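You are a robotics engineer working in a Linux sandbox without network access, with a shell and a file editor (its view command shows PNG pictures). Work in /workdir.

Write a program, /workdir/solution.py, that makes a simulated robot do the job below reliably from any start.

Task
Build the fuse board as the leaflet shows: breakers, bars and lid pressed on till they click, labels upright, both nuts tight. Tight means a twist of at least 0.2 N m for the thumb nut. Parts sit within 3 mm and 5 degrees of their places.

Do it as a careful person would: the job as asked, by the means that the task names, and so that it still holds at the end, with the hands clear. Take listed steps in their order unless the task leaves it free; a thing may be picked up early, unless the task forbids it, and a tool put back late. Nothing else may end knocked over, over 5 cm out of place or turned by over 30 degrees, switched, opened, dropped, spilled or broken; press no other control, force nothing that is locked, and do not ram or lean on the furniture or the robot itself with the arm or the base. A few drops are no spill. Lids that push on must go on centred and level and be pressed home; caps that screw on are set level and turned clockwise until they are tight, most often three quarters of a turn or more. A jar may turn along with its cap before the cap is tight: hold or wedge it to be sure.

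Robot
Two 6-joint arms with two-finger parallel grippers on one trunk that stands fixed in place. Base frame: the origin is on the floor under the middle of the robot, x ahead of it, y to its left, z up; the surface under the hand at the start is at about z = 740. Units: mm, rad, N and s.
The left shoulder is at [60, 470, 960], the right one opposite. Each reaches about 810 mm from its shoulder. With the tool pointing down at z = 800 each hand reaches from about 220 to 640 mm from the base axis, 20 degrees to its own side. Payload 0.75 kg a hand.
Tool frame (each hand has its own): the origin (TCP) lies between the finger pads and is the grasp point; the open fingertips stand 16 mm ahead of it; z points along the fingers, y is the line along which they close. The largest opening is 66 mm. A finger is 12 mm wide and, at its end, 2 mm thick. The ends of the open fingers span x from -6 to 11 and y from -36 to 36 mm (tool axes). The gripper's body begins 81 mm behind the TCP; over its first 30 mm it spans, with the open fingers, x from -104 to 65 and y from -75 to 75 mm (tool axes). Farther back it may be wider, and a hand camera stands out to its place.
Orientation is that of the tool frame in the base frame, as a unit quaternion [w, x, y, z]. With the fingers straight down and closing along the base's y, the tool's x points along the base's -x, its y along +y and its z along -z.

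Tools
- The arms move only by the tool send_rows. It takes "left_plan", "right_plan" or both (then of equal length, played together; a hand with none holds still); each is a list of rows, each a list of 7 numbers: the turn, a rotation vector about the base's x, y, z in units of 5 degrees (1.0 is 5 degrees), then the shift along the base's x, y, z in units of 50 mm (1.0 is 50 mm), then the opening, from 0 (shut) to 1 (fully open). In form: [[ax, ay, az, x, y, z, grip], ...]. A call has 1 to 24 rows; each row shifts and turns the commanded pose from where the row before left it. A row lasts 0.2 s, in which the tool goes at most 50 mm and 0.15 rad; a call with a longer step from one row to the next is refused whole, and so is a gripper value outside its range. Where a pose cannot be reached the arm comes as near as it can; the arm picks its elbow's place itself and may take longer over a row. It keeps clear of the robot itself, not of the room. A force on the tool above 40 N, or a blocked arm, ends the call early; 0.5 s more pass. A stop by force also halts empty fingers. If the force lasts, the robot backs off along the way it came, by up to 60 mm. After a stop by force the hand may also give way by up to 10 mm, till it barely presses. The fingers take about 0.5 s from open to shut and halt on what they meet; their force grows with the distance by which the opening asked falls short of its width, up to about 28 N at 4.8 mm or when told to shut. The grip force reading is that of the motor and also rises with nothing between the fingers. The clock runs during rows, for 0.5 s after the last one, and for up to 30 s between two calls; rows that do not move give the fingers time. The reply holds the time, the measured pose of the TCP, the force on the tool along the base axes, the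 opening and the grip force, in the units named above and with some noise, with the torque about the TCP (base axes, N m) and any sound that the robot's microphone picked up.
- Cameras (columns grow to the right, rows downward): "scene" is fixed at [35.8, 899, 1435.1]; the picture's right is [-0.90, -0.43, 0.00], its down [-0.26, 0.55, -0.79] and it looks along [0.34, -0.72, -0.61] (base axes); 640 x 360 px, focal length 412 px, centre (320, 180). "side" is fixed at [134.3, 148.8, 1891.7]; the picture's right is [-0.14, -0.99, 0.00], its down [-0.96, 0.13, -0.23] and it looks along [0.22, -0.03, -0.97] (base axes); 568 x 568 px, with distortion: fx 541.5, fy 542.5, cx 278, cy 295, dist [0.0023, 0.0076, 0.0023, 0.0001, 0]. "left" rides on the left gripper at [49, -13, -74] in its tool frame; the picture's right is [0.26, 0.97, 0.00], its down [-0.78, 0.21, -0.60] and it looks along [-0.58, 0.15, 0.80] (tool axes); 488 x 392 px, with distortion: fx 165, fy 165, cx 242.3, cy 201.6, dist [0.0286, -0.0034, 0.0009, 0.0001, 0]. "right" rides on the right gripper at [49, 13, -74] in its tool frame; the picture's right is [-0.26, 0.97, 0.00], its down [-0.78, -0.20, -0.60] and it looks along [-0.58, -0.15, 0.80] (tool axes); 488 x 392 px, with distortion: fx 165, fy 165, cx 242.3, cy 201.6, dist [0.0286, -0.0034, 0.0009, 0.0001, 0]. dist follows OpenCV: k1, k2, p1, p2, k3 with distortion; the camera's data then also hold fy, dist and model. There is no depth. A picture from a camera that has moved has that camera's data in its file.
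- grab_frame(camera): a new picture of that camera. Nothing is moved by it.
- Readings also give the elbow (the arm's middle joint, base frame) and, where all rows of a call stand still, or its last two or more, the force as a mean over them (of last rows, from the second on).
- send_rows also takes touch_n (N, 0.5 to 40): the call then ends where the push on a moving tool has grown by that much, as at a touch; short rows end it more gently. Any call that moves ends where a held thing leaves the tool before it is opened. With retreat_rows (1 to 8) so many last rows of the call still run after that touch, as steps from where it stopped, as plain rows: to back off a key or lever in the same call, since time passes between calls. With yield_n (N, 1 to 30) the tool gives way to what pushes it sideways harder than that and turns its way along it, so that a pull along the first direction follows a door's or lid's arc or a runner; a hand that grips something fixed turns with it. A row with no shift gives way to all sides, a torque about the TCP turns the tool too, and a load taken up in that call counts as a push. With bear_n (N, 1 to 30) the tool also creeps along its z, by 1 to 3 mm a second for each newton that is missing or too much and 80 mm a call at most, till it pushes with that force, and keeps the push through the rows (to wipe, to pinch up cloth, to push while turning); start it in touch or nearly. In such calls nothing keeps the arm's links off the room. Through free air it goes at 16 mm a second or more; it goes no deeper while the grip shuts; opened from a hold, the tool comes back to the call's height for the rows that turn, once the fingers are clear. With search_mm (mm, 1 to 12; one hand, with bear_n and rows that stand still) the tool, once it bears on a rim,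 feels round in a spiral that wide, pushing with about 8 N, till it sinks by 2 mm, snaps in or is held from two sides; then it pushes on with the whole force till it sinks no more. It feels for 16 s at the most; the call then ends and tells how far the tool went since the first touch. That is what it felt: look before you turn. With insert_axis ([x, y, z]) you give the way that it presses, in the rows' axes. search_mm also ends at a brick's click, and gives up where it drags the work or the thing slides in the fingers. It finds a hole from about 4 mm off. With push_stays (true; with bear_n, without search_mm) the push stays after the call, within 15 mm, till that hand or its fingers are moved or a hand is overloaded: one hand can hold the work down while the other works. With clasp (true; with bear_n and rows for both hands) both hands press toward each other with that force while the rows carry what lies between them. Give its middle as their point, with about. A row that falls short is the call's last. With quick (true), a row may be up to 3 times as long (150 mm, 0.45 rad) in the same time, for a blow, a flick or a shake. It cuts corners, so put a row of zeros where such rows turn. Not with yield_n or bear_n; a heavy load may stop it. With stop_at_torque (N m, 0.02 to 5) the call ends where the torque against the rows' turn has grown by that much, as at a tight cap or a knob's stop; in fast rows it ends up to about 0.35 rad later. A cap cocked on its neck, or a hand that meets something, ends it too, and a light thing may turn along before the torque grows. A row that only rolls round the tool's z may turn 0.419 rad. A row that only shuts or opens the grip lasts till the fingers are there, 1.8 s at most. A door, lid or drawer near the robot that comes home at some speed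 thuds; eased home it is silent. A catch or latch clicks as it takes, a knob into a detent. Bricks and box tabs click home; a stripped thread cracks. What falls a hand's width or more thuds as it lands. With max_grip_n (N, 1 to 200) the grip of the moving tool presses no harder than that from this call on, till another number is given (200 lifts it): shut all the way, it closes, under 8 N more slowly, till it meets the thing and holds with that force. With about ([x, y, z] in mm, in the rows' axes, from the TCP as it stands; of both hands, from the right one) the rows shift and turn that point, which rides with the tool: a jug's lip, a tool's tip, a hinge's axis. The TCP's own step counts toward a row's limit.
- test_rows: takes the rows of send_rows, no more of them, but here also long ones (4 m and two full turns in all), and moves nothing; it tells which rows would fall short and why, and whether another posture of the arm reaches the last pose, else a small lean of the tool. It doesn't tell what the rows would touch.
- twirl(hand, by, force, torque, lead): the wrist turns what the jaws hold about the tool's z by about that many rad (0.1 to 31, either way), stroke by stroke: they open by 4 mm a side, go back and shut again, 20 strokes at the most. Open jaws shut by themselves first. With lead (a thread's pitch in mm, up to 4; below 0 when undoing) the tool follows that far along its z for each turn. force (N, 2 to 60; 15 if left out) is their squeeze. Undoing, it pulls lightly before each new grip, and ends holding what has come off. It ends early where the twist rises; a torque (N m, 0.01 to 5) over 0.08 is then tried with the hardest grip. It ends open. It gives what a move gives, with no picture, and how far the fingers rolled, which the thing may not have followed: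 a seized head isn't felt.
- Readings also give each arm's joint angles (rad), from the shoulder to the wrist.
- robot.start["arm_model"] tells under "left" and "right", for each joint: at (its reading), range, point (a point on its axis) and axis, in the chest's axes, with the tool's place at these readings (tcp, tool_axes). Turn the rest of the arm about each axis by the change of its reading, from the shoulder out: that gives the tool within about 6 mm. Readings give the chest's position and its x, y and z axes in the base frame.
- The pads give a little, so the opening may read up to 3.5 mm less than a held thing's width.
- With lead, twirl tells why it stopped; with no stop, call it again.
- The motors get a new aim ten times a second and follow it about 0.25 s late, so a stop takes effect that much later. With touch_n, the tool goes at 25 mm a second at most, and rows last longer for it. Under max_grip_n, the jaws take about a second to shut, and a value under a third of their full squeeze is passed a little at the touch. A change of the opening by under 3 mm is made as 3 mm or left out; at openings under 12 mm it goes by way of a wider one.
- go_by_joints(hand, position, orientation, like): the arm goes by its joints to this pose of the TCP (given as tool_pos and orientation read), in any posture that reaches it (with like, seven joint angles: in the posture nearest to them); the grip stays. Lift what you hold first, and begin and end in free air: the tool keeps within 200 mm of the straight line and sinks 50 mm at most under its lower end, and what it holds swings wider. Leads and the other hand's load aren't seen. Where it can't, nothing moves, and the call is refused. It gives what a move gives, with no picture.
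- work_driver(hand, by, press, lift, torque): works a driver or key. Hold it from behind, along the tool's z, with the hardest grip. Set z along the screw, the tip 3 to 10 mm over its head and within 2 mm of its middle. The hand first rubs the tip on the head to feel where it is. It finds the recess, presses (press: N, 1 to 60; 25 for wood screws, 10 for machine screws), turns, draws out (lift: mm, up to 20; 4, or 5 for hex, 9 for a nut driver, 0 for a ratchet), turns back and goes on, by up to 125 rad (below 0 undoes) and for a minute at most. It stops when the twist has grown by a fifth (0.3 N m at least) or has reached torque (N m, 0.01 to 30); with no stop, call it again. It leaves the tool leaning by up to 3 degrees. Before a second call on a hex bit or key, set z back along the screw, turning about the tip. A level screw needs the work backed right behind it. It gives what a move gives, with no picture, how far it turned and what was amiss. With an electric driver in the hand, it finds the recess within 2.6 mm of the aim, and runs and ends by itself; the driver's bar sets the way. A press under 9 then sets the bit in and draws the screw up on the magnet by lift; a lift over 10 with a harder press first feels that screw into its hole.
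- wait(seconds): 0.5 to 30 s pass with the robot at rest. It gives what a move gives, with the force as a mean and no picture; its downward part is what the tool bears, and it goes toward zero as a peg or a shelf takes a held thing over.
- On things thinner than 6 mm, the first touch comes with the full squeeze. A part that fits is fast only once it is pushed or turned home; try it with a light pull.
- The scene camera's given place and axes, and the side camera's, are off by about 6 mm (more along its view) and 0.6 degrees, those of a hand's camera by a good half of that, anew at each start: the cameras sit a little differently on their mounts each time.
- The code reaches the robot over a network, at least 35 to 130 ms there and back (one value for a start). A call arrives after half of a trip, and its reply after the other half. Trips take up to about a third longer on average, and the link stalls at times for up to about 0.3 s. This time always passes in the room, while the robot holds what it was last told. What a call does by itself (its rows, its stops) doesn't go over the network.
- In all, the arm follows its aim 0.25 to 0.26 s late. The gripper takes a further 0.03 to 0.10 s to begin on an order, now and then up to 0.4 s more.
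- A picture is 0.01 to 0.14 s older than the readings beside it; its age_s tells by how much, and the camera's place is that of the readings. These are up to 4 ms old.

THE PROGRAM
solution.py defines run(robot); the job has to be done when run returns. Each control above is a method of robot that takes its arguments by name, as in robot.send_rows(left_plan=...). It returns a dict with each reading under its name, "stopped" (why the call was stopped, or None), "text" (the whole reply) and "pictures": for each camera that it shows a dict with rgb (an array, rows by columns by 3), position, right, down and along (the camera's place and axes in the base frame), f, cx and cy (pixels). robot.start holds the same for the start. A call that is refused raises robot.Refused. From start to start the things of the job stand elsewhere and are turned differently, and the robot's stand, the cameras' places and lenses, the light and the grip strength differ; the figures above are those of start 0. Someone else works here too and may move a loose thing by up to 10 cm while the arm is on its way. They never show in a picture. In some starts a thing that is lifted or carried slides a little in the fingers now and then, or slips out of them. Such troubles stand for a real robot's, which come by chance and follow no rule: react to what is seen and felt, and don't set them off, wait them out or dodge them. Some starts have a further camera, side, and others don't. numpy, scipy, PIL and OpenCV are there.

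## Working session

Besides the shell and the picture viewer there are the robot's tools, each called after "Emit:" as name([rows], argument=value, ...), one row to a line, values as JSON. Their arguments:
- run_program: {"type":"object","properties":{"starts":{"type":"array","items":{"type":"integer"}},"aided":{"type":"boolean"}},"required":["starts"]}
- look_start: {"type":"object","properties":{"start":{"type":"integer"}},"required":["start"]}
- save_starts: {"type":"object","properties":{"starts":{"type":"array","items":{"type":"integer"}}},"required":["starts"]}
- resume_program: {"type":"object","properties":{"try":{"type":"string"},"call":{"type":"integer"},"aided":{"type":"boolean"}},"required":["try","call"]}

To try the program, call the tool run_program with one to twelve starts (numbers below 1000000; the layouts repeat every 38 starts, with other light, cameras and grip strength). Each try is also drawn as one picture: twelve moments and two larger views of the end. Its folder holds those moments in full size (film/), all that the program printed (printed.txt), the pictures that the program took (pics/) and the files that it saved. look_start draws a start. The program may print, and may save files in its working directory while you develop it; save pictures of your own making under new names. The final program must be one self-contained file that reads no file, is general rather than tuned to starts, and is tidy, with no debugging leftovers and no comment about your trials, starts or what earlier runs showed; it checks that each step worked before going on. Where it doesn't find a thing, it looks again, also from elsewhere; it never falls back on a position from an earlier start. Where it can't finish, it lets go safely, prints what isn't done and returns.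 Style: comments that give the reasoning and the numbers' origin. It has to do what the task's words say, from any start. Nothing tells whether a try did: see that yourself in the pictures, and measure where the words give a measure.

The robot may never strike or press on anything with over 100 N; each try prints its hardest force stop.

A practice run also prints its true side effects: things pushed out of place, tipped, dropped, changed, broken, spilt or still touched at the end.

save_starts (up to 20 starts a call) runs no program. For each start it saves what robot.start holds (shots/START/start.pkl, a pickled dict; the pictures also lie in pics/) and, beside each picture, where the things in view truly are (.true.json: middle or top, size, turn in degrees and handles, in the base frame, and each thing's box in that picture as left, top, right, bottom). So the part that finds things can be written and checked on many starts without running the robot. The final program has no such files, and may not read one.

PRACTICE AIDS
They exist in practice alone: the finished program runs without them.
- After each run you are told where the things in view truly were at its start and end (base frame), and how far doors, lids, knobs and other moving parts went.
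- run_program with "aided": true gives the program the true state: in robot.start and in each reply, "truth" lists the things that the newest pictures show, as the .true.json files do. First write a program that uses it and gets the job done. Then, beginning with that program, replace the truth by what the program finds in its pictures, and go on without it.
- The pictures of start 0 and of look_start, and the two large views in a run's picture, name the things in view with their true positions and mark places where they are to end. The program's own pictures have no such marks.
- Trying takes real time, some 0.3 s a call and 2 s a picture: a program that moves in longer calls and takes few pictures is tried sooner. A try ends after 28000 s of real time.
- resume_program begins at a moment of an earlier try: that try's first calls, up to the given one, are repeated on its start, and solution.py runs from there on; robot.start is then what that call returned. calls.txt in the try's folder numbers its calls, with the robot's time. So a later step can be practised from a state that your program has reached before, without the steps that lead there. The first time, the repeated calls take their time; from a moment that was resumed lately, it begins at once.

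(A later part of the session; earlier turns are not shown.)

```bash
cd /workdir; ls; ls src dev runs; wc -l src/*.py; cat dev/mk.py
```

```text
__pycache__
dev
lib0.py
pics
runs
shots
solution.py
src
start0
v
dev:
__pycache__
ba0.py
camT.pkl
fp.json
k0.py
m0.py
mk.py
mounts.pkl
objT.pkl
pr2.json
pr3.json
st.pkl
st2.pkl
st3.pkl
t1.py
t10.py
t11.py
t12.py
t13.py
t14.py
t15.py
t2.py
t3.py
t4.py
t5.py
t6.py
t7.py
t8.py
t9.py
vw.py

runs:
003_start0
004_start0
005_start0
005_start1
006_start0
006_start1
006_start14
006_start15
006_start16
006_start2
006_start3
006_start37
006_start5
006_start7
006_start8
006_start9

src:
10_base.py
20_shape.py
25_parts.py
30_sight.py
35_belief.py
40_arm.py
   81 src/10_base.py
  110 src/20_shape.py
  109 src/25_parts.py
  272 src/30_sight.py
   97 src/35_belief.py
  100 src/40_arm.py
  769 total
import glob,sys,types
def source(upto='99'):
    return ''.join(open(f).read() for f in sorted(glob.glob('/workdir/src/*.py')) if f.split('/')[-1][:2]<=upto)
def load(upto='99'):
    g={}
    for f in sorted(glob.glob('/workdir/src/*.py')):
        if f.split('/')[-1][:2]<=upto: exec(compile(open(f).read(),f,'exec'),g)
    return g
```

```bash
cd /workdir; cat src/10_base.py src/20_shape.py src/25_parts.py
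```

```text
import itertools

import cv2
import numpy as np
from scipy.spatial import ConvexHull
from scipy.spatial.transform import Rotation

X, Y, Z = np.eye(3)
DEG = np.pi / 180
norm = np.linalg.norm
dice = np.random.default_rng(0)


# ---------------------------------------------------------------- poses

def rot(vector):
    """Matrix of a rotation vector, or matrices of several."""
    vector = np.asarray(vector, float)
    return cv2.Rodrigues(vector)[0] if vector.ndim == 1 else Rotation.from_rotvec(vector).as_matrix()


def turn_of(R):
    """Rotation vector of a matrix, or of the matrix in a pose."""
    return Rotation.from_matrix(R[..., :3, :3]).as_rotvec()


def pose(R=np.eye(3), p=(0, 0, 0)):
    """A pose as a 4 x 4 matrix. This and the functions below also take stacks of poses."""
    T = np.zeros(np.broadcast_shapes(np.shape(R)[:-2], np.shape(p)[:-1]) + (4, 4))
    T[..., :3, :3], T[..., :3, 3], T[..., 3, 3] = R, p, 1
    return T


def inv(T):
    R = T[..., :3, :3].swapaxes(-1, -2)
    return pose(R, -(R @ T[..., :3, 3:])[..., 0])


def place(T, points):
    """Points carried by a pose."""
    shift = T[:3, 3] if T.ndim == 2 else T[:, None, :3, 3] if np.ndim(points) > 1 else T[:, :3, 3]
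    return points @ T[..., :3, :3].swapaxes(-1, -2) + shift


def nudged(T, step):
    """A pose shifted by step[:3] and turned about its own origin by step[3:], in the outer frame's axes."""
    return pose(rot(step[..., 3:]) @ T[..., :3, :3], T[..., :3, 3] + step[..., :3])


def shifted(T, shift):
    return pose(T[..., :3, :3], T[..., :3, 3] + shift)


def gap(A, B):
    """The step that nudges A into B."""
    return np.r_[B[:3, 3] - A[:3, 3], turn_of(B[:3, :3] @ A[:3, :3].T)]


def unit(v):
    return v / np.maximum(norm(v, axis=-1, keepdims=True), 1e-9)


def dot(a, b):
    return np.einsum('...i,...i', a, b)


def spreads(shift, degrees):
    """Six standard deviations of a pose, from one or three in mm and one or three in degrees."""
    return np.r_[np.broadcast_to(shift, 3), np.broadcast_to(degrees, 3) * DEG]


def climb(score, starts, spread, rounds, keep=12, brood=40, settle=lambda poses: poses):
    """Random search for the poses that score best: the leaders breed in ever smaller steps. Best first."""
    poses, marks = starts, score(starts)
    for k in range(rounds):
        leaders = np.argsort(-marks)[:keep]
        parents = np.repeat(poses[leaders], brood, 0)
        young = settle(nudged(parents, dice.normal(size=(len(parents), 6)) * spread * 0.65 ** k))
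        poses, marks = np.vstack([poses[leaders], young]), np.r_[marks[leaders], score(young)]
    order = np.argsort(-marks)
    return poses[order], marks[order]


# ---------------------------------------------------------------- shapes

# Colours (RGB) of faces that look up, in a picture whose colour cast has been taken out.
PAINT = {
    'none': (120, 120, 120), 'mat': (66, 108, 76), 'wood': (185, 140, 88), 'white': (215, 212, 200),
    'black': (42, 42, 42), 'red': (190, 45, 42), 'yellow': (220, 185, 45), 'orange': (220, 118, 30),
    'blue': (55, 92, 165), 'green': (55, 135, 65), 'grey': (150, 150, 156), 'copper': (205, 120, 55),
    'brass': (170, 130, 35), 'steel': (175, 178, 172), 'smoke': (80, 92, 72), 'hole': (14, 14, 14),
}
COLOUR = {name: k for k, name in enumerate(PAINT)}
RGB = np.array(list(PAINT.values()), np.float32)
MOST_FACES = 14


def box(xs, ys, zs, colour, solid=True):
    """A box by its spans; a lone number is a width about zero. What isn't solid is only print on a face."""
    spans = [(-s / 2, s / 2) if np.isscalar(s) else s for s in (xs, ys, zs)]
    return np.array(list(itertools.product(*spans)), float), colour, solid


def rod(a, b, across, span, colour, axis=2, solid=True):
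    """A cylinder along an axis as a prism of 12 sides, whose flats and corners miss the circle alike."""
    angle = np.arange(12) * np.pi / 6
    ring = np.c_[np.cos(angle), np.sin(angle)] * across / 2 * 1.017 + (a, b)
    return np.vstack([np.insert(ring, axis, end, 1) for end in span]), colour, solid


class Shape:
    """A union of convex pieces, with points along its edges, which are what is sought in pictures."""

    def __init__(self, pieces, step=2.5):
        self.corners = [corners for corners, _, _ in pieces]
        self.colour = np.array([COLOUR[colour] for _, colour, _ in pieces])
        self.solid = np.array([solid for _, _, solid in pieces])
        self.step = step
        self.faces = [self.faces_of(corners) for corners in self.corners]
        self.count = np.array([len(faces) for faces in self.faces])
        self.planes = np.array([np.resize(faces, (MOST_FACES, 4)) for faces in self.faces], np.float32)
        spans = [np.c_[corners.min(0), corners.max(0)] for corners in self.corners]
        self.boxes = np.array([list(itertools.product(*span)) for span in spans])
        everything = np.vstack([c for c, solid in zip(self.corners, self.solid) if solid])
        self.hull = everything[ConvexHull(everything).vertices]
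        self.middle = (everything.min(0) + everything.max(0)) / 2
        self.radius = norm(self.hull - self.middle, axis=1).max()
        self.sample_edges()
        self.sample_faces()

    @staticmethod
    def faces_of(corners):
        planes = ConvexHull(corners).equations
        return planes[np.unique(planes.round(4) + 0.0, axis=0, return_index=True)[1]]

    def heights(self, points):
        """How far each point lies outside each piece, by its nearest face; below zero it is inside."""
        flat = self.planes.reshape(-1, 4)
        return (points @ flat[:, :3].T + flat[:, 3]).reshape(len(points), -1, MOST_FACES).max(2)

    def colour_at(self, points):
        """Colour of the last piece that holds each point, or -1."""
        inside = self.heights(points) < 0
        last = inside.shape[1] - 1 - inside[:, ::-1].argmax(1)
        return np.where(inside.any(1), self.colour[last], -1)

    def sample_edges(self):
        rows, first = [], 0
        for corners, faces in zip(self.corners, self.faces):
            touching = np.abs(corners @ faces[:, :3].T + faces[:, 3]) < 1e-3
            for f, g in itertools.combinations(range(len(faces)), 2):
                ends = np.flatnonzero(touching[:, f] & touching[:, g])
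                if len(ends) == 2:
                    length = norm(corners[ends[0]] - corners[ends[1]])
                    n = int(length / self.step + 0.8) if length < 1 else max(1, round(length / self.step))
                    rows += [(*(ends + first), (k + .5) / n, length / n, *faces[f, :3], *faces[g, :3])
                             for k in range(n)]
            first += len(corners)
        rows = np.array(rows)
        corners = np.vstack(self.corners)
        a, b = corners[rows[:, 0].astype(int)], corners[rows[:, 1].astype(int)]
        points, n1, n2 = a + (b - a) * rows[:, 2:3], rows[:, 4:7], rows[:, 7:10]
        # The four quarters round an edge tell a true edge from a buried one or a seam in a plain face.
        own, one, two, out = (self.colour_at(points + 0.03 * (s * n1 + t * n2))
                              for s, t in ((-1, -1), (1, -1), (-1, 1), (1, 1)))
        buried = (one >= 0) & (two >= 0) & (out >= 0)
        seam = (out < 0) & (((one == own) & (two < 0)) | ((two == own) & (one < 0)))
        smooth = dot(n1, n2) > 0.8
        keep = ~buried & (~seam | smooth)
        keep &= np.isin(np.arange(len(rows)), np.unique(points.round(2), axis=0, return_index=True)[1])
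        self.recipe = rows[keep, :3]
        self.points, self.along, self.lengths = points[keep], unit(b - a)[keep], rows[keep, 3]
        self.n1, self.n2, self.smooth = n1[keep], n2[keep], smooth[keep]
        self.hollow = (out >= 0)[keep]

    def sample_faces(self, wanted=170):
        """Spots on the outside, each with its normal, its colour and the area that it stands for."""
        hulls = [ConvexHull(corners) for corners in self.corners]
        triangles = np.vstack([hull.points[hull.simplices] for hull in hulls])
        normals = np.vstack([hull.equations[:, :3] for hull in hulls])
        areas = norm(np.cross(triangles[:, 1] - triangles[:, 0], triangles[:, 2] - triangles[:, 0]), axis=1) / 2
        # Small pieces, which tell a part's way round, get more than their share of spots.
        share = np.sqrt(areas) / np.sqrt(areas).sum()
        chosen = np.searchsorted(np.cumsum(share), (np.arange(wanted) + 0.5) / wanted)
        spots = np.einsum('kj,kji->ki', dice.dirichlet((2, 2, 2), wanted), triangles[chosen])
        outside = self.colour_at(spots + 0.05 * normals[chosen]) < 0
        chosen, self.spots = chosen[outside], spots[outside]
        self.facing, self.areas = normals[chosen], (areas / share / wanted)[chosen]
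        self.tints = self.colour_at(self.spots - 0.01 * self.facing)


# ---------------------------------------------------------------- the things of the job
# All places are given in the housing's frame: its origin is in the middle of the housing's underside, on the
# mat; x points away from the robot, y to its left. A part's own frame is that of its seat, with the origin in
# the middle of its underside. The sizes (mm) were measured by fitting these shapes to hand camera pictures.

FLOOR, WALL_TOP, SILL, BOSS_TOP, STUD_TOP = 3, 27, 7, 19, 72.3
STUDS, NOTCHES, SOCKETS = (122, -122), (70, 0, -70), (48, -48)
NOTCH_X, SOCKET_X, TROUGH_X, TROUGH_FLOOR = -85.3, 63.7, -50.4, 28
MAT = (-232, 106.6), (-404, 463), (-8, 0)
TABLE = (-271, 420), (-566, 850), (-38, -8)
NOSE_TOP, COVER_TOP, FIN_X, NUT_HEIGHT = 67.3, 34.4, 54.8, 16


def both(span):
    return span, (-span[1], -span[0])


def fence(xs, ys, zs, thick, colour):
    """Four walls whose outsides span xs and ys."""
    return [box((xs[0], xs[0] + thick), ys, zs, colour), box((xs[1] - thick, xs[1]), ys, zs, colour),
            box(xs, (ys[0], ys[0] + thick), zs, colour), box(xs, (ys[1] - thick, ys[1]), zs, colour)]


def housing_pieces():
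    front, ends = (-87, -83.7), [140] + [y + side for y in NOTCHES for side in (11.6, -11.6)] + [-140]
    trough = (TROUGH_X - 8.6, TROUGH_X + 8.6), (-85.7, 85.7)
    pieces = [box(174, 280, (0, FLOOR), 'white'), box((83.7, 87), 280, (0, WALL_TOP), 'white'),
              box(front, 280, (0, SILL), 'white'), box(35.6, 180.8, (FLOOR, 10.6), 'steel'),
              box(*trough, (FLOOR, TROUGH_FLOOR), 'white'), *fence(*trough, (TROUGH_FLOOR, 36.5), 2.5, 'white')]
    pieces += [box(front, ends[k:k + 2], (0, WALL_TOP), 'white') for k in (0, 2, 4, 6)]
    pieces += [box(174, ys, (0, WALL_TOP), 'white') for ys in both((136.7, 140))]
    pieces += [box(39.2, ys, (FLOOR, 20.4), 'black') for ys in both((90.4, 97.6))]
    for y in STUDS:
        pieces += [rod(0, y, 18, (FLOOR, BOSS_TOP), 'white'), rod(0, y, 6, (BOSS_TOP, STUD_TOP), 'white')]
    for y, colour in zip(SOCKETS, ('blue', 'green')):
        pieces += fence((SOCKET_X - 10, SOCKET_X + 10), (y - 31, y + 31), (FLOOR, 12), 2, colour)
    return pieces


def module_pieces(slots, colour):
    """A module for the rail, whose slots are 18 mm apart. Its label is on the far side, its lever on the near."""
    width = 18 * slots - 1.5
    pieces = [box(80.7, width, (7.4, 47.3), 'white'), box(44.2, width, (47.3, NOSE_TOP), colour)]
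    pieces += [box(xs, width, (0, 7.4), 'white') for xs in both((18.3, 40.35))]
    if colour != 'grey':
        pieces += [box((-13.4, -6.4), width - 4, (NOSE_TOP, 75.7), 'black'),
                   box((7.9, 18.3), width - 0.3, (NOSE_TOP, NOSE_TOP + 0.1), 'white', solid=False)]
    return pieces


def bar_pieces(colour):
    return [box(13.4, 55.5, (0, 26.4), colour), box(7.8, 52, (26.4, 33.4), 'brass')]


def tube_pieces(across, bore, height, colour):
    return [rod(0, 0, across, (0, height), colour), rod(0, 0, bore, (-0.1, height + 0.1), 'hole', solid=False)]


def cover_pieces():
    plate = (COVER_TOP - 2.5, COVER_TOP)
    pieces = [box(174, ys, plate, 'white') for ys in both((90.3, 139.8))]
    pieces += [box(xs, 279.6, plate, 'white') for xs in both((23.3, 87))]
    pieces += fence((-87, 87), (-139.8, 139.8), (0, COVER_TOP), 3, 'white')
    pieces += fence((-25.8, 25.8), (-92.8, 92.8), (COVER_TOP, 39.5), 2.5, 'white')
    pieces += [box(xs, 61.7, (COVER_TOP, 47.6), 'white') for xs in both((FIN_X - 4.2, FIN_X + 4.2))]
    return pieces + [rod(0, y, 7.4, (COVER_TOP - 1, COVER_TOP + 0.1), 'hole', solid=False) for y in STUDS]


def comb_pieces():
    copper = (22.6, 23.8)
    return ([box(9.8, 163, (0, 22.6), 'white'), box(8, 161, copper, 'copper')]
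            + [box((4, 21.1), (y - 3.6, y + 3.6), copper, 'copper') for y in range(-63, 64, 18)])


def leaflet_pieces():
    """An A3 card that leans back by 30 degrees; its origin is in the middle of its foot."""
    corners, colour, solid = box((0, 2), 422, (0, 299), 'white')
    return [(corners @ rot(Y * 30 * DEG).T, colour, solid)]


def finger_pieces(side):
    """A finger in the tool's frame, with y counted from its pad."""
    def slab(*levels):
        return np.array([(x, side * y, z) for xs, ys, z in levels for x in xs for y in ys], float), 'black', True
    waist = (-20.7, 17.8), (5, 23.1), -35
    return ([slab(((-2.35, 7.55), (0, 1.4), 15.75), waist)],
            [slab(waist, ((-28.5, 18), (6.5, 24), -57)), box(41, (7 * side, 24.5 * side), (-85, -56), 'black'),
             rod(17, -48, 22, (3.5 * side, 25.5 * side), 'black', axis=1)])


MODULES = {'main': (2, 'red'), 'trip': (2, 'yellow'), 'orange': (1, 'orange'), 'blue': (1, 'blue'),
           'green': (1, 'green'), 'blank': (1, 'grey')}
SHAPES = {
    'housing': Shape(housing_pieces(), 3.5), 'leaflet': Shape(leaflet_pieces(), 10),
    'mat': Shape([box(*MAT, 'mat')], 8), 'table': Shape([box(*TABLE, 'wood')], 10),
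    **{kind: Shape(module_pieces(*sort), 2) for kind, sort in MODULES.items()},
    'neutral': Shape(bar_pieces('blue'), 2), 'earth': Shape(bar_pieces('green'), 2),
    'grommet': Shape([box(xs, 28.5, (0, 22.4), 'black') for xs in both((2.4, 6.3))]
                     + [box(4.8, 22, (3, 22.4), 'black')], 1.5),
    'sleeve': Shape(tube_pieces(15.8, 9.3, 39.8, 'black'), 1.5),
    'nut': Shape(tube_pieces(25.3, 6, NUT_HEIGHT, 'brass'), 1.5),
    'comb': Shape(comb_pieces(), 2.5), 'cover': Shape(cover_pieces(), 4),
    'lid': Shape([box(57.3, 191.2, (0, 24), 'smoke')], 4),
    'palm': Shape([box(46, 150, (-111, -81), 'black')], 20),
    **{('blade', side): Shape(finger_pieces(side)[0], 2) for side in (1, -1)},
    **{('knuckle', side): Shape(finger_pieces(side)[1], 20) for side in (1, -1)},
}
```

```bash
cd /workdir; cat src/30_sight.py src/35_belief.py src/40_arm.py
```

```text
# ---------------------------------------------------------------- pictures

class Frame:
    """A pose that is fixed to a parent's, or to the housing's if it has none."""

    def __init__(self, local=None, parent=None):
        self.local, self.parent = local, parent

    @property
    def T(self):
        return self.local if self.parent is None else self.parent.T @ self.local

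    def correct(self, step):
        self.local = nudged(self.local, step)

    def twists(self):
        """How each number of a correction moves this frame: the shift at the origin and the turn, by columns."""
        axes = np.eye(3) if self.parent is None else self.parent.T[:3, :3]
        return np.block([[axes, np.cross(self.T[:3, 3], axes.T).T], [np.zeros((3, 3)), axes]])


class Thing(Frame):
    """A frame with a shape. It is plain if that shape is exact, so that edges which pass behind it are of use."""

    def __init__(self, kind, local=None, parent=None, plain=True):
        super().__init__(local, parent)
        self.kind, self.shape, self.plain = kind, SHAPES[kind], plain

    @property
    def middle(self):
        return place(self.T, self.shape.middle)


def camera_pose(picture):
    """Where a picture's camera is said to be in the base frame, with x to the right, y down and z along."""
    axes = np.array([picture['right'], picture['down'], picture['along']], float).T
    return pose(Rotation.from_matrix(axes).as_matrix(), picture['position'])


class View:
    """One picture, with the frame of its camera and the things that only this picture shows: the fingers."""

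    def __init__(self, picture, camera, gain, riders=()):
        self.raw = np.asarray(picture['rgb'], np.uint8)
        self.height, self.width = self.raw.shape[:2]
        self.camera, self.riders = camera, list(riders)
        self.f = np.array([picture['f'], picture.get('fy', picture['f'])], float)
        self.centre = np.array([picture['cx'], picture['cy']], float)
        self.dist = np.array(picture.get('dist', np.zeros(5)), float)
        self.balance(gain)

    @property
    def T(self):
        return self.camera.T

    def balance(self, gain):
        self.gain = np.asarray(gain, np.float32)
        self.image = cv2.GaussianBlur(self.raw * self.gain, (0, 0), 0.6)

    def freeze(self):
        """Pins the camera and its riders where they are now, so that the picture stays of use later."""
        self.camera = Frame(self.T)
        self.riders = [Thing(rider.kind, rider.T, plain=False) for rider in self.riders]

    def pixels(self, points):
        """Pixels of points in the camera's frame; those far out of view stay out of it."""
        xy = points[..., :2] / np.maximum(points[..., 2:], 1e-3)
        x, y = xy[..., 0], xy[..., 1]
        k1, k2, p1, p2, k3 = self.dist.tolist()
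        xx, yy = np.minimum(x * x, 4.5), np.minimum(y * y, 4.5)
        r2 = np.minimum(xx + yy, 4.5)
        radial = 1 + r2 * (k1 + r2 * (k2 + r2 * k3))
        skew = 2 * np.clip(x * y, -2.25, 2.25)
        (fx, fy), (cx, cy) = self.f.tolist(), self.centre.tolist()
        return np.stack([(x * radial + p1 * skew + p2 * (r2 + 2 * xx)) * fx + cx,
                         (y * radial + p2 * skew + p1 * (r2 + 2 * yy)) * fy + cy], -1)

    def project(self, points):
        return self.pixels(place(inv(self.T), points))

    def slopes(self, pixels):
        """The rays through pixels, as x / z and y / z."""
        K = np.array([[self.f[0], 0, self.centre[0]], [0, self.f[1], self.centre[1]], [0, 0, 1]])
        return cv2.undistortPoints(np.asarray(pixels, float).reshape(-1, 1, 2), K, self.dist)[:, 0]

    def shows(self, pixels, margin=3):
        u, v = pixels[..., 0], pixels[..., 1]
        return (u >= margin) & (v >= margin) & (u <= self.width - 1 - margin) & (v <= self.height - 1 - margin)

    def read(self, pixels, image=None):
        """Interpolated values at an array (rows, columns, 2) of pixels."""
        return cv2.remap(self.image if image is None else image, pixels.astype(np.float32), None,
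                         cv2.INTER_LINEAR, borderMode=cv2.BORDER_REPLICATE)

    def cast_of(self, things):
        """(thing, pose in the camera's frame) for the riders and for those things whose place is known."""
        back = inv(self.T)
        return [(thing, back @ thing.T) for thing in [*things, *self.riders] if thing.local is not None]

    def render(self, things, stride):
        """Pixels of a grid, and the depth, colour and shaded tone that the things should have there."""
        grid = np.stack(np.meshgrid(np.arange(0, self.width, stride), np.arange(0, self.height, stride)), -1)
        depth, _, colour, normal = trace(self.cast_of(things), self.slopes(grid))
        shape = grid.shape[:2]
        return grid, depth.reshape(shape), colour.reshape(shape), self.tones(colour, normal).reshape(*shape, 3)

    def tones(self, colour, normal):
        """Light comes from above: an upright face has about 0.65 of the brightness of a level one."""
        return RGB[colour] * (0.65 + 0.35 * np.clip(normal @ self.T[2, :3], -0.3, 1))[..., None]


def trace(cast, slopes):
    """Depth, index in the cast (-1 for none), colour and normal of what each ray meets first."""
    slopes = slopes.astype(np.float32)
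    rays = np.c_[slopes, np.ones(len(slopes), np.float32)]
    depth = np.full(len(rays), np.inf, np.float32)
    who, colour = np.full(len(rays), -1), np.zeros(len(rays), int)
    normal = np.zeros((len(rays), 3), np.float32)
    for index, (thing, T) in enumerate(cast):
        shape = thing.shape
        corners = place(T, shape.boxes)
        flat = corners[..., :2] / np.maximum(corners[..., 2:], 0.1)
        low, high = flat.min(1), flat.max(1)
        ahead = corners[..., 2] > 0.1
        # A piece that reaches behind the camera may show anywhere, one wholly behind it nowhere.
        low[~ahead.all(1)], high[~ahead.all(1)] = -9, 9
        low[~ahead.any(1)], high[~ahead.any(1)] = 9, -9
        near = np.flatnonzero(((slopes > low.min(0)) & (slopes < high.max(0))).all(1))
        x, y = slopes[near, :1], slopes[near, 1:]
        ray, piece = np.nonzero((x > low[:, 0]) & (x < high[:, 0]) & (y > low[:, 1]) & (y < high[:, 1]))
        ray = near[ray]
        normals = shape.planes[..., :3] @ T[:3, :3].T.astype(np.float32)
        offsets = normals @ T[:3, 3].astype(np.float32) - shape.planes[..., 3]
        for group, faces in ((shape.count[piece] <= 6, 6), (shape.count[piece] > 6, MOST_FACES)):
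            r, p = ray[group], piece[group]
            if not len(r):
                continue
            rate = np.einsum('kfi,ki->kf', normals[p, :faces], rays[r])
            reach = offsets[p, :faces] / np.where(np.abs(rate) < 1e-9, 1e-9, rate)
            entry = np.where(rate < 0, reach, -np.inf)
            face, enter = entry.argmax(1), entry.max(1)
            hits = np.flatnonzero((enter < np.where(rate >= 0, reach, np.inf).min(1)) & (enter > 0)
                                  & (enter < depth[r]))
            hits = hits[np.argsort(-enter[hits])]       # the nearest hit is written last
            r, p = r[hits], p[hits]
            depth[r], who[r], colour[r], normal[r] = enter[hits], index, shape.colour[p], normals[p, face[hits]]
    return depth, who, colour, normal


class Edges:
    """The points on the edges of the sought things that a view should show, and the step in colour at each."""

    def __init__(self, view, things, sought):
        self.view = view
        cast = view.cast_of(things)
        self.cast = [thing for thing, _ in cast]
        found = [(np.zeros(0, int), np.zeros(0, int), np.zeros((0, 3)), np.zeros((0, 3)), np.zeros(0))]
        for index, (thing, T) in enumerate(cast):
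            if thing not in sought:
                continue
            shape = thing.shape
            points, eye = place(T, shape.points), inv(T)[:3, 3] - shape.points
            front1, front2 = dot(shape.n1, eye) > 0, dot(shape.n2, eye) > 0
            along = shape.along @ T[:3, :3].T
            run = (along[:, :2] - points[:, :2] * along[:, 2:] / np.maximum(points[:, 2:], 1))
            span = norm(run, axis=1) * shape.lengths * view.f[0] / np.maximum(points[:, 2], 1)
            # Points closer than 2.5 px tell the same, so they are thinned, evenly by the golden ratio.
            spaced = np.arange(len(span)) * 0.618034 % 1 < span / 2.5
            keep = np.flatnonzero(np.where(shape.smooth, front1 != front2, front1 | front2 | shape.hollow)
                                  & spaced & (points[:, 2] > 8) & view.shows(view.pixels(points)))
            found.append((np.full(len(keep), index), keep, points[keep], along[keep], span[keep]))
        who, sample, points, along, span = (np.concatenate(column) for column in zip(*found))
        slopes = points[:, :2] / points[:, 2:]
        across = unit(along[:, :2] - slopes * along[:, 2:])[:, ::-1] * (-1, 1)
        aside = across * 1.0 / view.f[0]
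        depth, met, colour, normal = (a.reshape(3, len(who), *a.shape[1:]) for a in
                                      trace(cast, np.vstack([slopes, slopes - aside, slopes + aside])))
        tones = view.tones(colour[1:], normal[1:])
        step = tones[1] - tones[0]
        plain = np.array([t.plain for t in self.cast] + [True])[met[1:]]
        hidden = np.minimum(depth[1], depth[2]) < points[:, 2] * 0.85
        crease = (dot(normal[1], normal[2]) < 0.8) | (np.abs(np.minimum(depth[1], 9e3) - depth[2]) > 6)
        # What lies behind all known things may have any colour, but is at least brighter than a black one.
        sure = (norm(step, axis=1) > 28) & ((met[1:] >= 0).all(0) | (colour[1:] == COLOUR['black']).any(0))
        keep = ((depth[0] > points[:, 2] - 0.6) & ((met[1] == who) | (met[2] == who)) & (sure | crease)
                & (plain | (met[1:] == who)).all(0) & ~hidden)
        self.who, self.sample = who[keep], sample[keep]
        self.expected = np.where(sure[:, None], unit(step), 0)[keep]
        self.sure = sure[keep]
        same = colour[1] == colour[2]
        self.trust = (np.where(same, np.where(sure, 0.5, 0.2), 1.0) * np.where(sure | same, 1, 0.4))[keep]
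        self.local, self.heading = np.zeros((2, len(self.who), 3))
        for index in np.unique(self.who):
            mine, shape = self.who == index, self.cast[index].shape
            self.local[mine], self.heading[mine] = shape.points[self.sample[mine]], shape.along[self.sample[mine]]

    def now(self):
        """The points and their edges' directions in the camera's frame, at the present poses."""
        back = inv(self.view.T)
        T = np.array([back @ thing.T for thing in self.cast])[self.who]
        return (np.einsum('kij,kj->ki', T[:, :3, :3], self.local) + T[:, :3, 3],
                np.einsum('kij,kj->ki', T[:, :3, :3], self.heading))

    def aim(self):
        """Where the points should show, and the directions along and across their edges there."""
        points, along = self.now()
        start = self.view.pixels(points)
        tangent = unit(self.view.pixels(points + along * 0.2) - start)
        self.across = tangent[:, ::-1] * (-1, 1)
        return points, start, tangent

    def match(self, spread):
        """Looks across each edge, about spread px far, for the strongest near step of the right colour."""
        view = self.view
        _, start, tangent = self.aim()
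        self.target, self.weight = start, np.zeros(len(start))
        if not len(start):
            return
        spread = np.broadcast_to(spread, len(start))[:, None]
        reach = np.ceil(1.3 * spread.max())
        offsets = np.arange(-reach - 1, reach + 1.1, 0.5)
        line = start[:, None] + offsets[:, None] * self.across[:, None]
        profile = sum(view.read(line + tangent[:, None] * k) for k in (-1.2, 0, 1.2)) / 3
        change = profile[:, 2:] - profile[:, :-2]
        size = np.sqrt(dot(change, change))
        towards = dot(change, self.expected[:, None])
        strength = np.where(self.sure[:, None], towards * np.clip(towards / (size + 1e-6), 0, 1) ** 2, size)
        # Steps count relative to the brightness, so that a dark edge can stand beside a bright one.
        level = np.sqrt(profile[:, 1:-1] @ np.full(3, 1 / 3) + 20) / 11
        middle, offsets = strength[:, 1:-1], offsets[2:-2]
        peak = ((middle >= strength[:, :-2]) & (middle > strength[:, 2:]) & view.shows(line[:, 2:-2], 1)
                & (np.abs(offsets) <= 1.4 * spread))
        merit = np.sqrt(np.clip(middle / level[:, 1:-1], 0, 30)) * np.exp(-0.5 * (offsets / spread) ** 2)
        best = np.where(peak, merit, 0).argmax(1)
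        k = np.arange(len(best))
        left, top, right = strength[k, best], strength[k, best + 1], strength[k, best + 2]
        shift = offsets[best] + 0.25 * np.clip((left - right) / np.minimum(left - 2 * top + right, -1e-6), -1, 1)
        self.target = start + shift[:, None] * self.across
        # Grain makes steps of up to about 3 grey levels a pixel; from 10 on an edge is beyond doubt.
        self.weight = self.trust * peak[k, best] * np.clip((top / level[k, best + 1] - 3) / 7, 0, 1)

    def errors(self):
        """Each point's distance in px from its match, and how a twist of its thing changes that."""
        points, T = self.now()[0], self.view.T
        pull = self.across * self.view.f
        pull = np.c_[pull, -dot(pull, points[:, :2]) / points[:, 2]] / points[:, 2:] @ T[:3, :3].T
        return (dot(self.view.pixels(points) - self.target, self.across),
                np.c_[pull, np.cross(place(T, points), pull)])

    def agreement(self, thing):
        """How much edge of a thing should show, and how much of it is found within about a pixel."""
        if not len(self.who) or thing not in self.cast:
            return np.zeros(2)
        mine = self.who == self.cast.index(thing)
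        return np.array([self.trust[mine].sum(),
                         self.weight[mine] @ np.exp(-0.5 * (self.errors()[0][mine] / 0.8) ** 2)])

    def contrast(self, moves, blur):
        """For each move of all points in the camera's frame: how well their steps show in the blurred picture."""
        view, points = self.view, self.aim()[0]
        some = np.flatnonzero(self.sure)
        some = some[::len(some) // 260 + 1]
        soft = cv2.GaussianBlur(view.image, (0, 0), blur)
        pixels, aside = view.pixels(place(moves, points[some]).astype(np.float32)), self.across[some] * blur
        change = view.read(pixels + aside, soft) - view.read(pixels - aside, soft)
        towards = dot(change, self.expected[some])
        clear = np.tanh(towards / 50) * (towards ** 2 / (dot(change, change) + 1))
        return (clear * view.shows(pixels)) @ self.trust[some] / max(self.trust[some].sum(), 1e-6)


# ---------------------------------------------------------------- what is known, and how well

class Belief:
    """A Kalman filter over the corrections of frames. The frames hold the means; this holds their covariance."""

    def __init__(self):
        self.slots, self.P, self.moved = {}, np.zeros((0, 0)), np.zeros(0)

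    def admit(self, frame, spread):
        """Takes a frame in, or forgets all that was known of it, and leaves it uncertain by spread."""
        if frame not in self.slots:
            self.slots[frame] = slice(len(self.P), len(self.P) + len(spread))
            self.P, self.moved = np.pad(self.P, (0, len(spread))), np.pad(self.moved, (0, len(spread)))
        slot = self.slots[frame]
        self.P[slot], self.P[:, slot] = 0, 0
        self.loosen(frame, spread)

    def loosen(self, frame, spread):
        slot = self.slots[frame]
        self.P[slot, slot] += np.diag(np.square(spread))

    def twists(self, frame):
        """How each unknown moves a frame, through its own pose or those of its parents."""
        J = np.zeros((6, len(self.P)))
        while frame is not None:
            if frame in self.slots:
                J[:, self.slots[frame]] = frame.twists()
            frame = frame.parent
        return J

    def doubt(self, frame, other, point):
        """The standard deviation in mm of a point on one frame, seen from another."""
        J = self.twists(frame) - self.twists(other)
        J = J[:3] + np.cross(J[3:].T, point).T
        return np.sqrt(np.trace(J @ self.P @ J.T))

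    def apply(self, step):
        for frame, slot in self.slots.items():
            if frame.local is not None:
                frame.correct(step[slot])
        self.moved += step

    def lead(self, frame, other, T):
        """Starts the next fit with frame at pose T relative to other, by the likeliest corrections."""
        for _ in range(3):
            J, p = self.twists(frame) - self.twists(other), frame.T[:3, 3]
            J[:3] += np.cross(J[3:].T, p).T
            slack = np.diag(spreads(0.3, 0.1) ** 2)
            wanted = gap(frame.T, T if other is None else other.T @ T)
            self.apply(self.P @ J.T @ np.linalg.solve(J @ self.P @ J.T + slack, wanted))

    def fit(self, views, things, sought, widest=10.0, rounds=3):
        """Corrects all frames till the edges of the sought things lie on those in the views. Returns the edges."""
        eye, H = np.eye(len(self.P)), np.zeros_like(self.P)
        for k in range(rounds):
            if k in (0, rounds - 1):
                edges = [Edges(view, things, sought) for view in views]
            # The search is as wide as a point's place is in doubt, and narrows to 1.7 px in the last round.
            widths = [1.7 * (self.widths(e, widest) / 1.7) ** (1 - k / (rounds - 1)) for e in edges]
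            for e, width in zip(edges, widths):
                e.match(width)
            for _ in range(3):
                H, b = np.zeros_like(self.P), np.zeros(len(self.P))
                for e, width in zip(edges, widths):
                    self.gather(e, width, H, b)
                self.apply(np.linalg.solve(eye + self.P @ H, self.P @ (b + H @ self.moved)) - self.moved)
        self.P = np.linalg.solve(eye + self.P @ H, self.P)
        self.P = (self.P + self.P.T) / 2
        self.moved[:] = 0
        return edges

    def widths(self, edges, widest):
        edges.target = edges.aim()[1]
        J, camera = edges.errors()[1], self.twists(edges.view.camera)
        variance = np.zeros(len(J))
        for index in np.unique(edges.who):
            D, mine = self.twists(edges.cast[index]) - camera, edges.who == index
            variance[mine] = dot(J[mine] @ (D @ self.P @ D.T), J[mine])
        return np.clip(2 * np.sqrt(variance + 0.6), 1.7, widest)

    def gather(self, edges, width, H, b):
        """Adds one picture's share to the normal equations, thing by thing."""
        (error, J), camera = edges.errors(), self.twists(edges.view.camera)
        # Neighbouring points err alike, so each counts as if good to 0.7 px; far matches count ever less.
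        weight = edges.weight / 0.7 ** 2 / (1 + (error / (0.5 * width)) ** 2) ** 2
        for index in np.unique(edges.who):
            thing, mine = edges.cast[index], edges.who == index
            D = self.twists(thing) - camera
            info, push = J[mine].T @ (J[mine] * weight[mine, None]), -J[mine].T @ (weight * error)[mine]
            # Light and the shapes' faults bias a thing's edges as a whole, by about 0.15 mm.
            bias = np.diag([0.15] * 3 + [0.15 / thing.shape.radius] * 3)
            bias[:3, 3:] = np.cross(thing.middle, bias[3:, 3:]).T
            damp = np.linalg.inv(np.eye(6) + info @ bias @ bias.T)
            H += D.T @ (damp @ info) @ D
            b += D.T @ (damp @ push)


# ---------------------------------------------------------------- the arms

# Links (mm) as robot.start["arm_model"] gives them: the elbow is 300 along and 60 off the upper arm.
SHOULDER, ELBOW, FOREARM, HAND = np.array([60, 470, 960.]), np.array([60, 0, 300.]), 300, 199.7
TOOL_AXES = np.array([[0, 0, 1.], [0, 1, 0], [-1, 0, 0]])
# The joints' ranges less a margin. The elbow is straight at 0.2 rad and the wrist at 0, where neither steers.
LOWEST = np.array([-1.2, -1.6, 0.42, -2.2, 0.22, -2.95])
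HIGHEST = np.array([1.9, 1.14, 2.75, 2.2, 2.1, 2.95])
OPEN = 66
# One count of a joint's encoder, of which there are 4096 to the turn.
COUNT = 2 * np.pi / 4096


def spin(axis, angle):
    """Matrices of turns about x, y or z (0, 1, 2)."""
    R = np.zeros(np.shape(angle) + (3, 3))
    a, b = (axis + 1) % 3, (axis + 2) % 3
    R[..., axis, axis] = 1
    R[..., a, a] = R[..., b, b] = np.cos(angle)
    R[..., b, a] = np.sin(angle)
    R[..., a, b] = -R[..., b, a]
    return R


class Tool(Frame):
    """The true pose of a hand. Each joint lies off its reading by a lasting offset and by a smaller part, its
    wander, which changes as the arm moves; the pictures correct both."""

    def __init__(self, side, base):
        self.side, self.parent = side, base
        self.shoulder = SHOULDER * (1, -side, 1)
        self.q, self.offset, self.wander = np.zeros((3, 6))
        self.known = None, None

    def chain(self, q):
        """The tool's pose in the base frame at joint angles q, the joints' axes and a point on each."""
        s, q = self.side, np.moveaxis(q, -1, 0)
        swivel = spin(2, s * q[0])
        upper = swivel @ spin(1, q[1])
        fore = upper @ spin(1, q[2] - np.pi / 2)
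        rolled = fore @ spin(0, s * q[3])
        hand = rolled @ spin(1, q[4])
        elbow = self.shoulder + upper @ ELBOW
        wrist = elbow + fore[..., 0] * FOREARM
        T = pose(hand @ spin(0, s * q[5]) @ TOOL_AXES, wrist + hand[..., 0] * HAND)
        axes = s * swivel[..., 2], swivel[..., 1], swivel[..., 1], s * fore[..., 0], rolled[..., 1], s * hand[..., 0]
        return T, axes, (self.shoulder, self.shoulder, elbow, wrist, wrist, wrist)

    def solve(self, T):
        """Joint angles, elbow up, for poses in the base frame. Out of reach the elbow comes out straight."""
        s, upper = self.side, norm(ELBOW)
        wrist = T[..., :3, 3] - HAND * T[..., :3, 2] - self.shoulder
        far, yaw = norm(wrist, axis=-1), np.arctan2(wrist[..., 1], wrist[..., 0])
        rise = np.arcsin(wrist[..., 2] / far)
        near_angle = np.arccos(np.clip((upper ** 2 + far ** 2 - FOREARM ** 2) / (2 * upper * far), -1, 1))
        far_angle = np.arccos(np.clip((FOREARM ** 2 + far ** 2 - upper ** 2) / (2 * FOREARM * far), -1, 1))
        lean, pitch = np.pi / 2 - rise - near_angle - np.arctan2(ELBOW[0], ELBOW[2]), far_angle - rise
        M = (spin(2, yaw) @ spin(1, pitch)).swapaxes(-1, -2) @ T[..., :3, :3] @ TOOL_AXES.T
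        return np.stack([s * yaw, lean, pitch + np.pi / 2 - lean, s * np.arctan2(M[..., 1, 0], -M[..., 2, 0]),
                         np.arccos(np.clip(M[..., 0, 0], -1, 1)), s * np.arctan2(M[..., 0, 1], M[..., 0, 2])], -1)

    @property
    def local(self):
        q = self.q + self.offset + self.wander
        if self.known[0] != q.tobytes():
            self.known = q.tobytes(), self.chain(q)
        return self.known[1][0]

    def correct(self, step):
        self.offset, self.wander = self.offset + step[:6], self.wander + step[6:]

    def twists(self):
        _, axes, points = self.chain(self.q + self.offset + self.wander)
        axes = np.array(axes) @ self.parent.T[:3, :3].T
        return np.tile(np.c_[np.cross(place(self.parent.T, np.array(points)), axes), axes].T, 2)

    def at(self, q):
        """Where the hand truly is when its joints read q."""
        return self.parent.T @ self.chain(q + self.offset + self.wander)[0]

    def joints(self, T):
        """What the joints must read for the hand to be truly at T."""
        return self.solve(inv(self.parent.T) @ T) - self.offset - self.wander

    def margin(self, q):
        """How far, in rad, readings q are from the nearest limit; below zero they are beyond it."""
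        true = q + self.offset + self.wander
        return np.minimum(np.minimum(q, true) - LOWEST, HIGHEST - q).min(-1)


def read_pose(reply, name):
    w, x, y, z = reply[name + '_orientation']
    return pose(Rotation.from_quat([x, y, z, w]).as_matrix(), reply[name + '_tool_pos'])


def read_joints(reply, name):
    """The six joints that move; the third of the seven readings is a dummy."""
    return np.delete(np.array(reply[name + '_joint angles'], float), 2)
```

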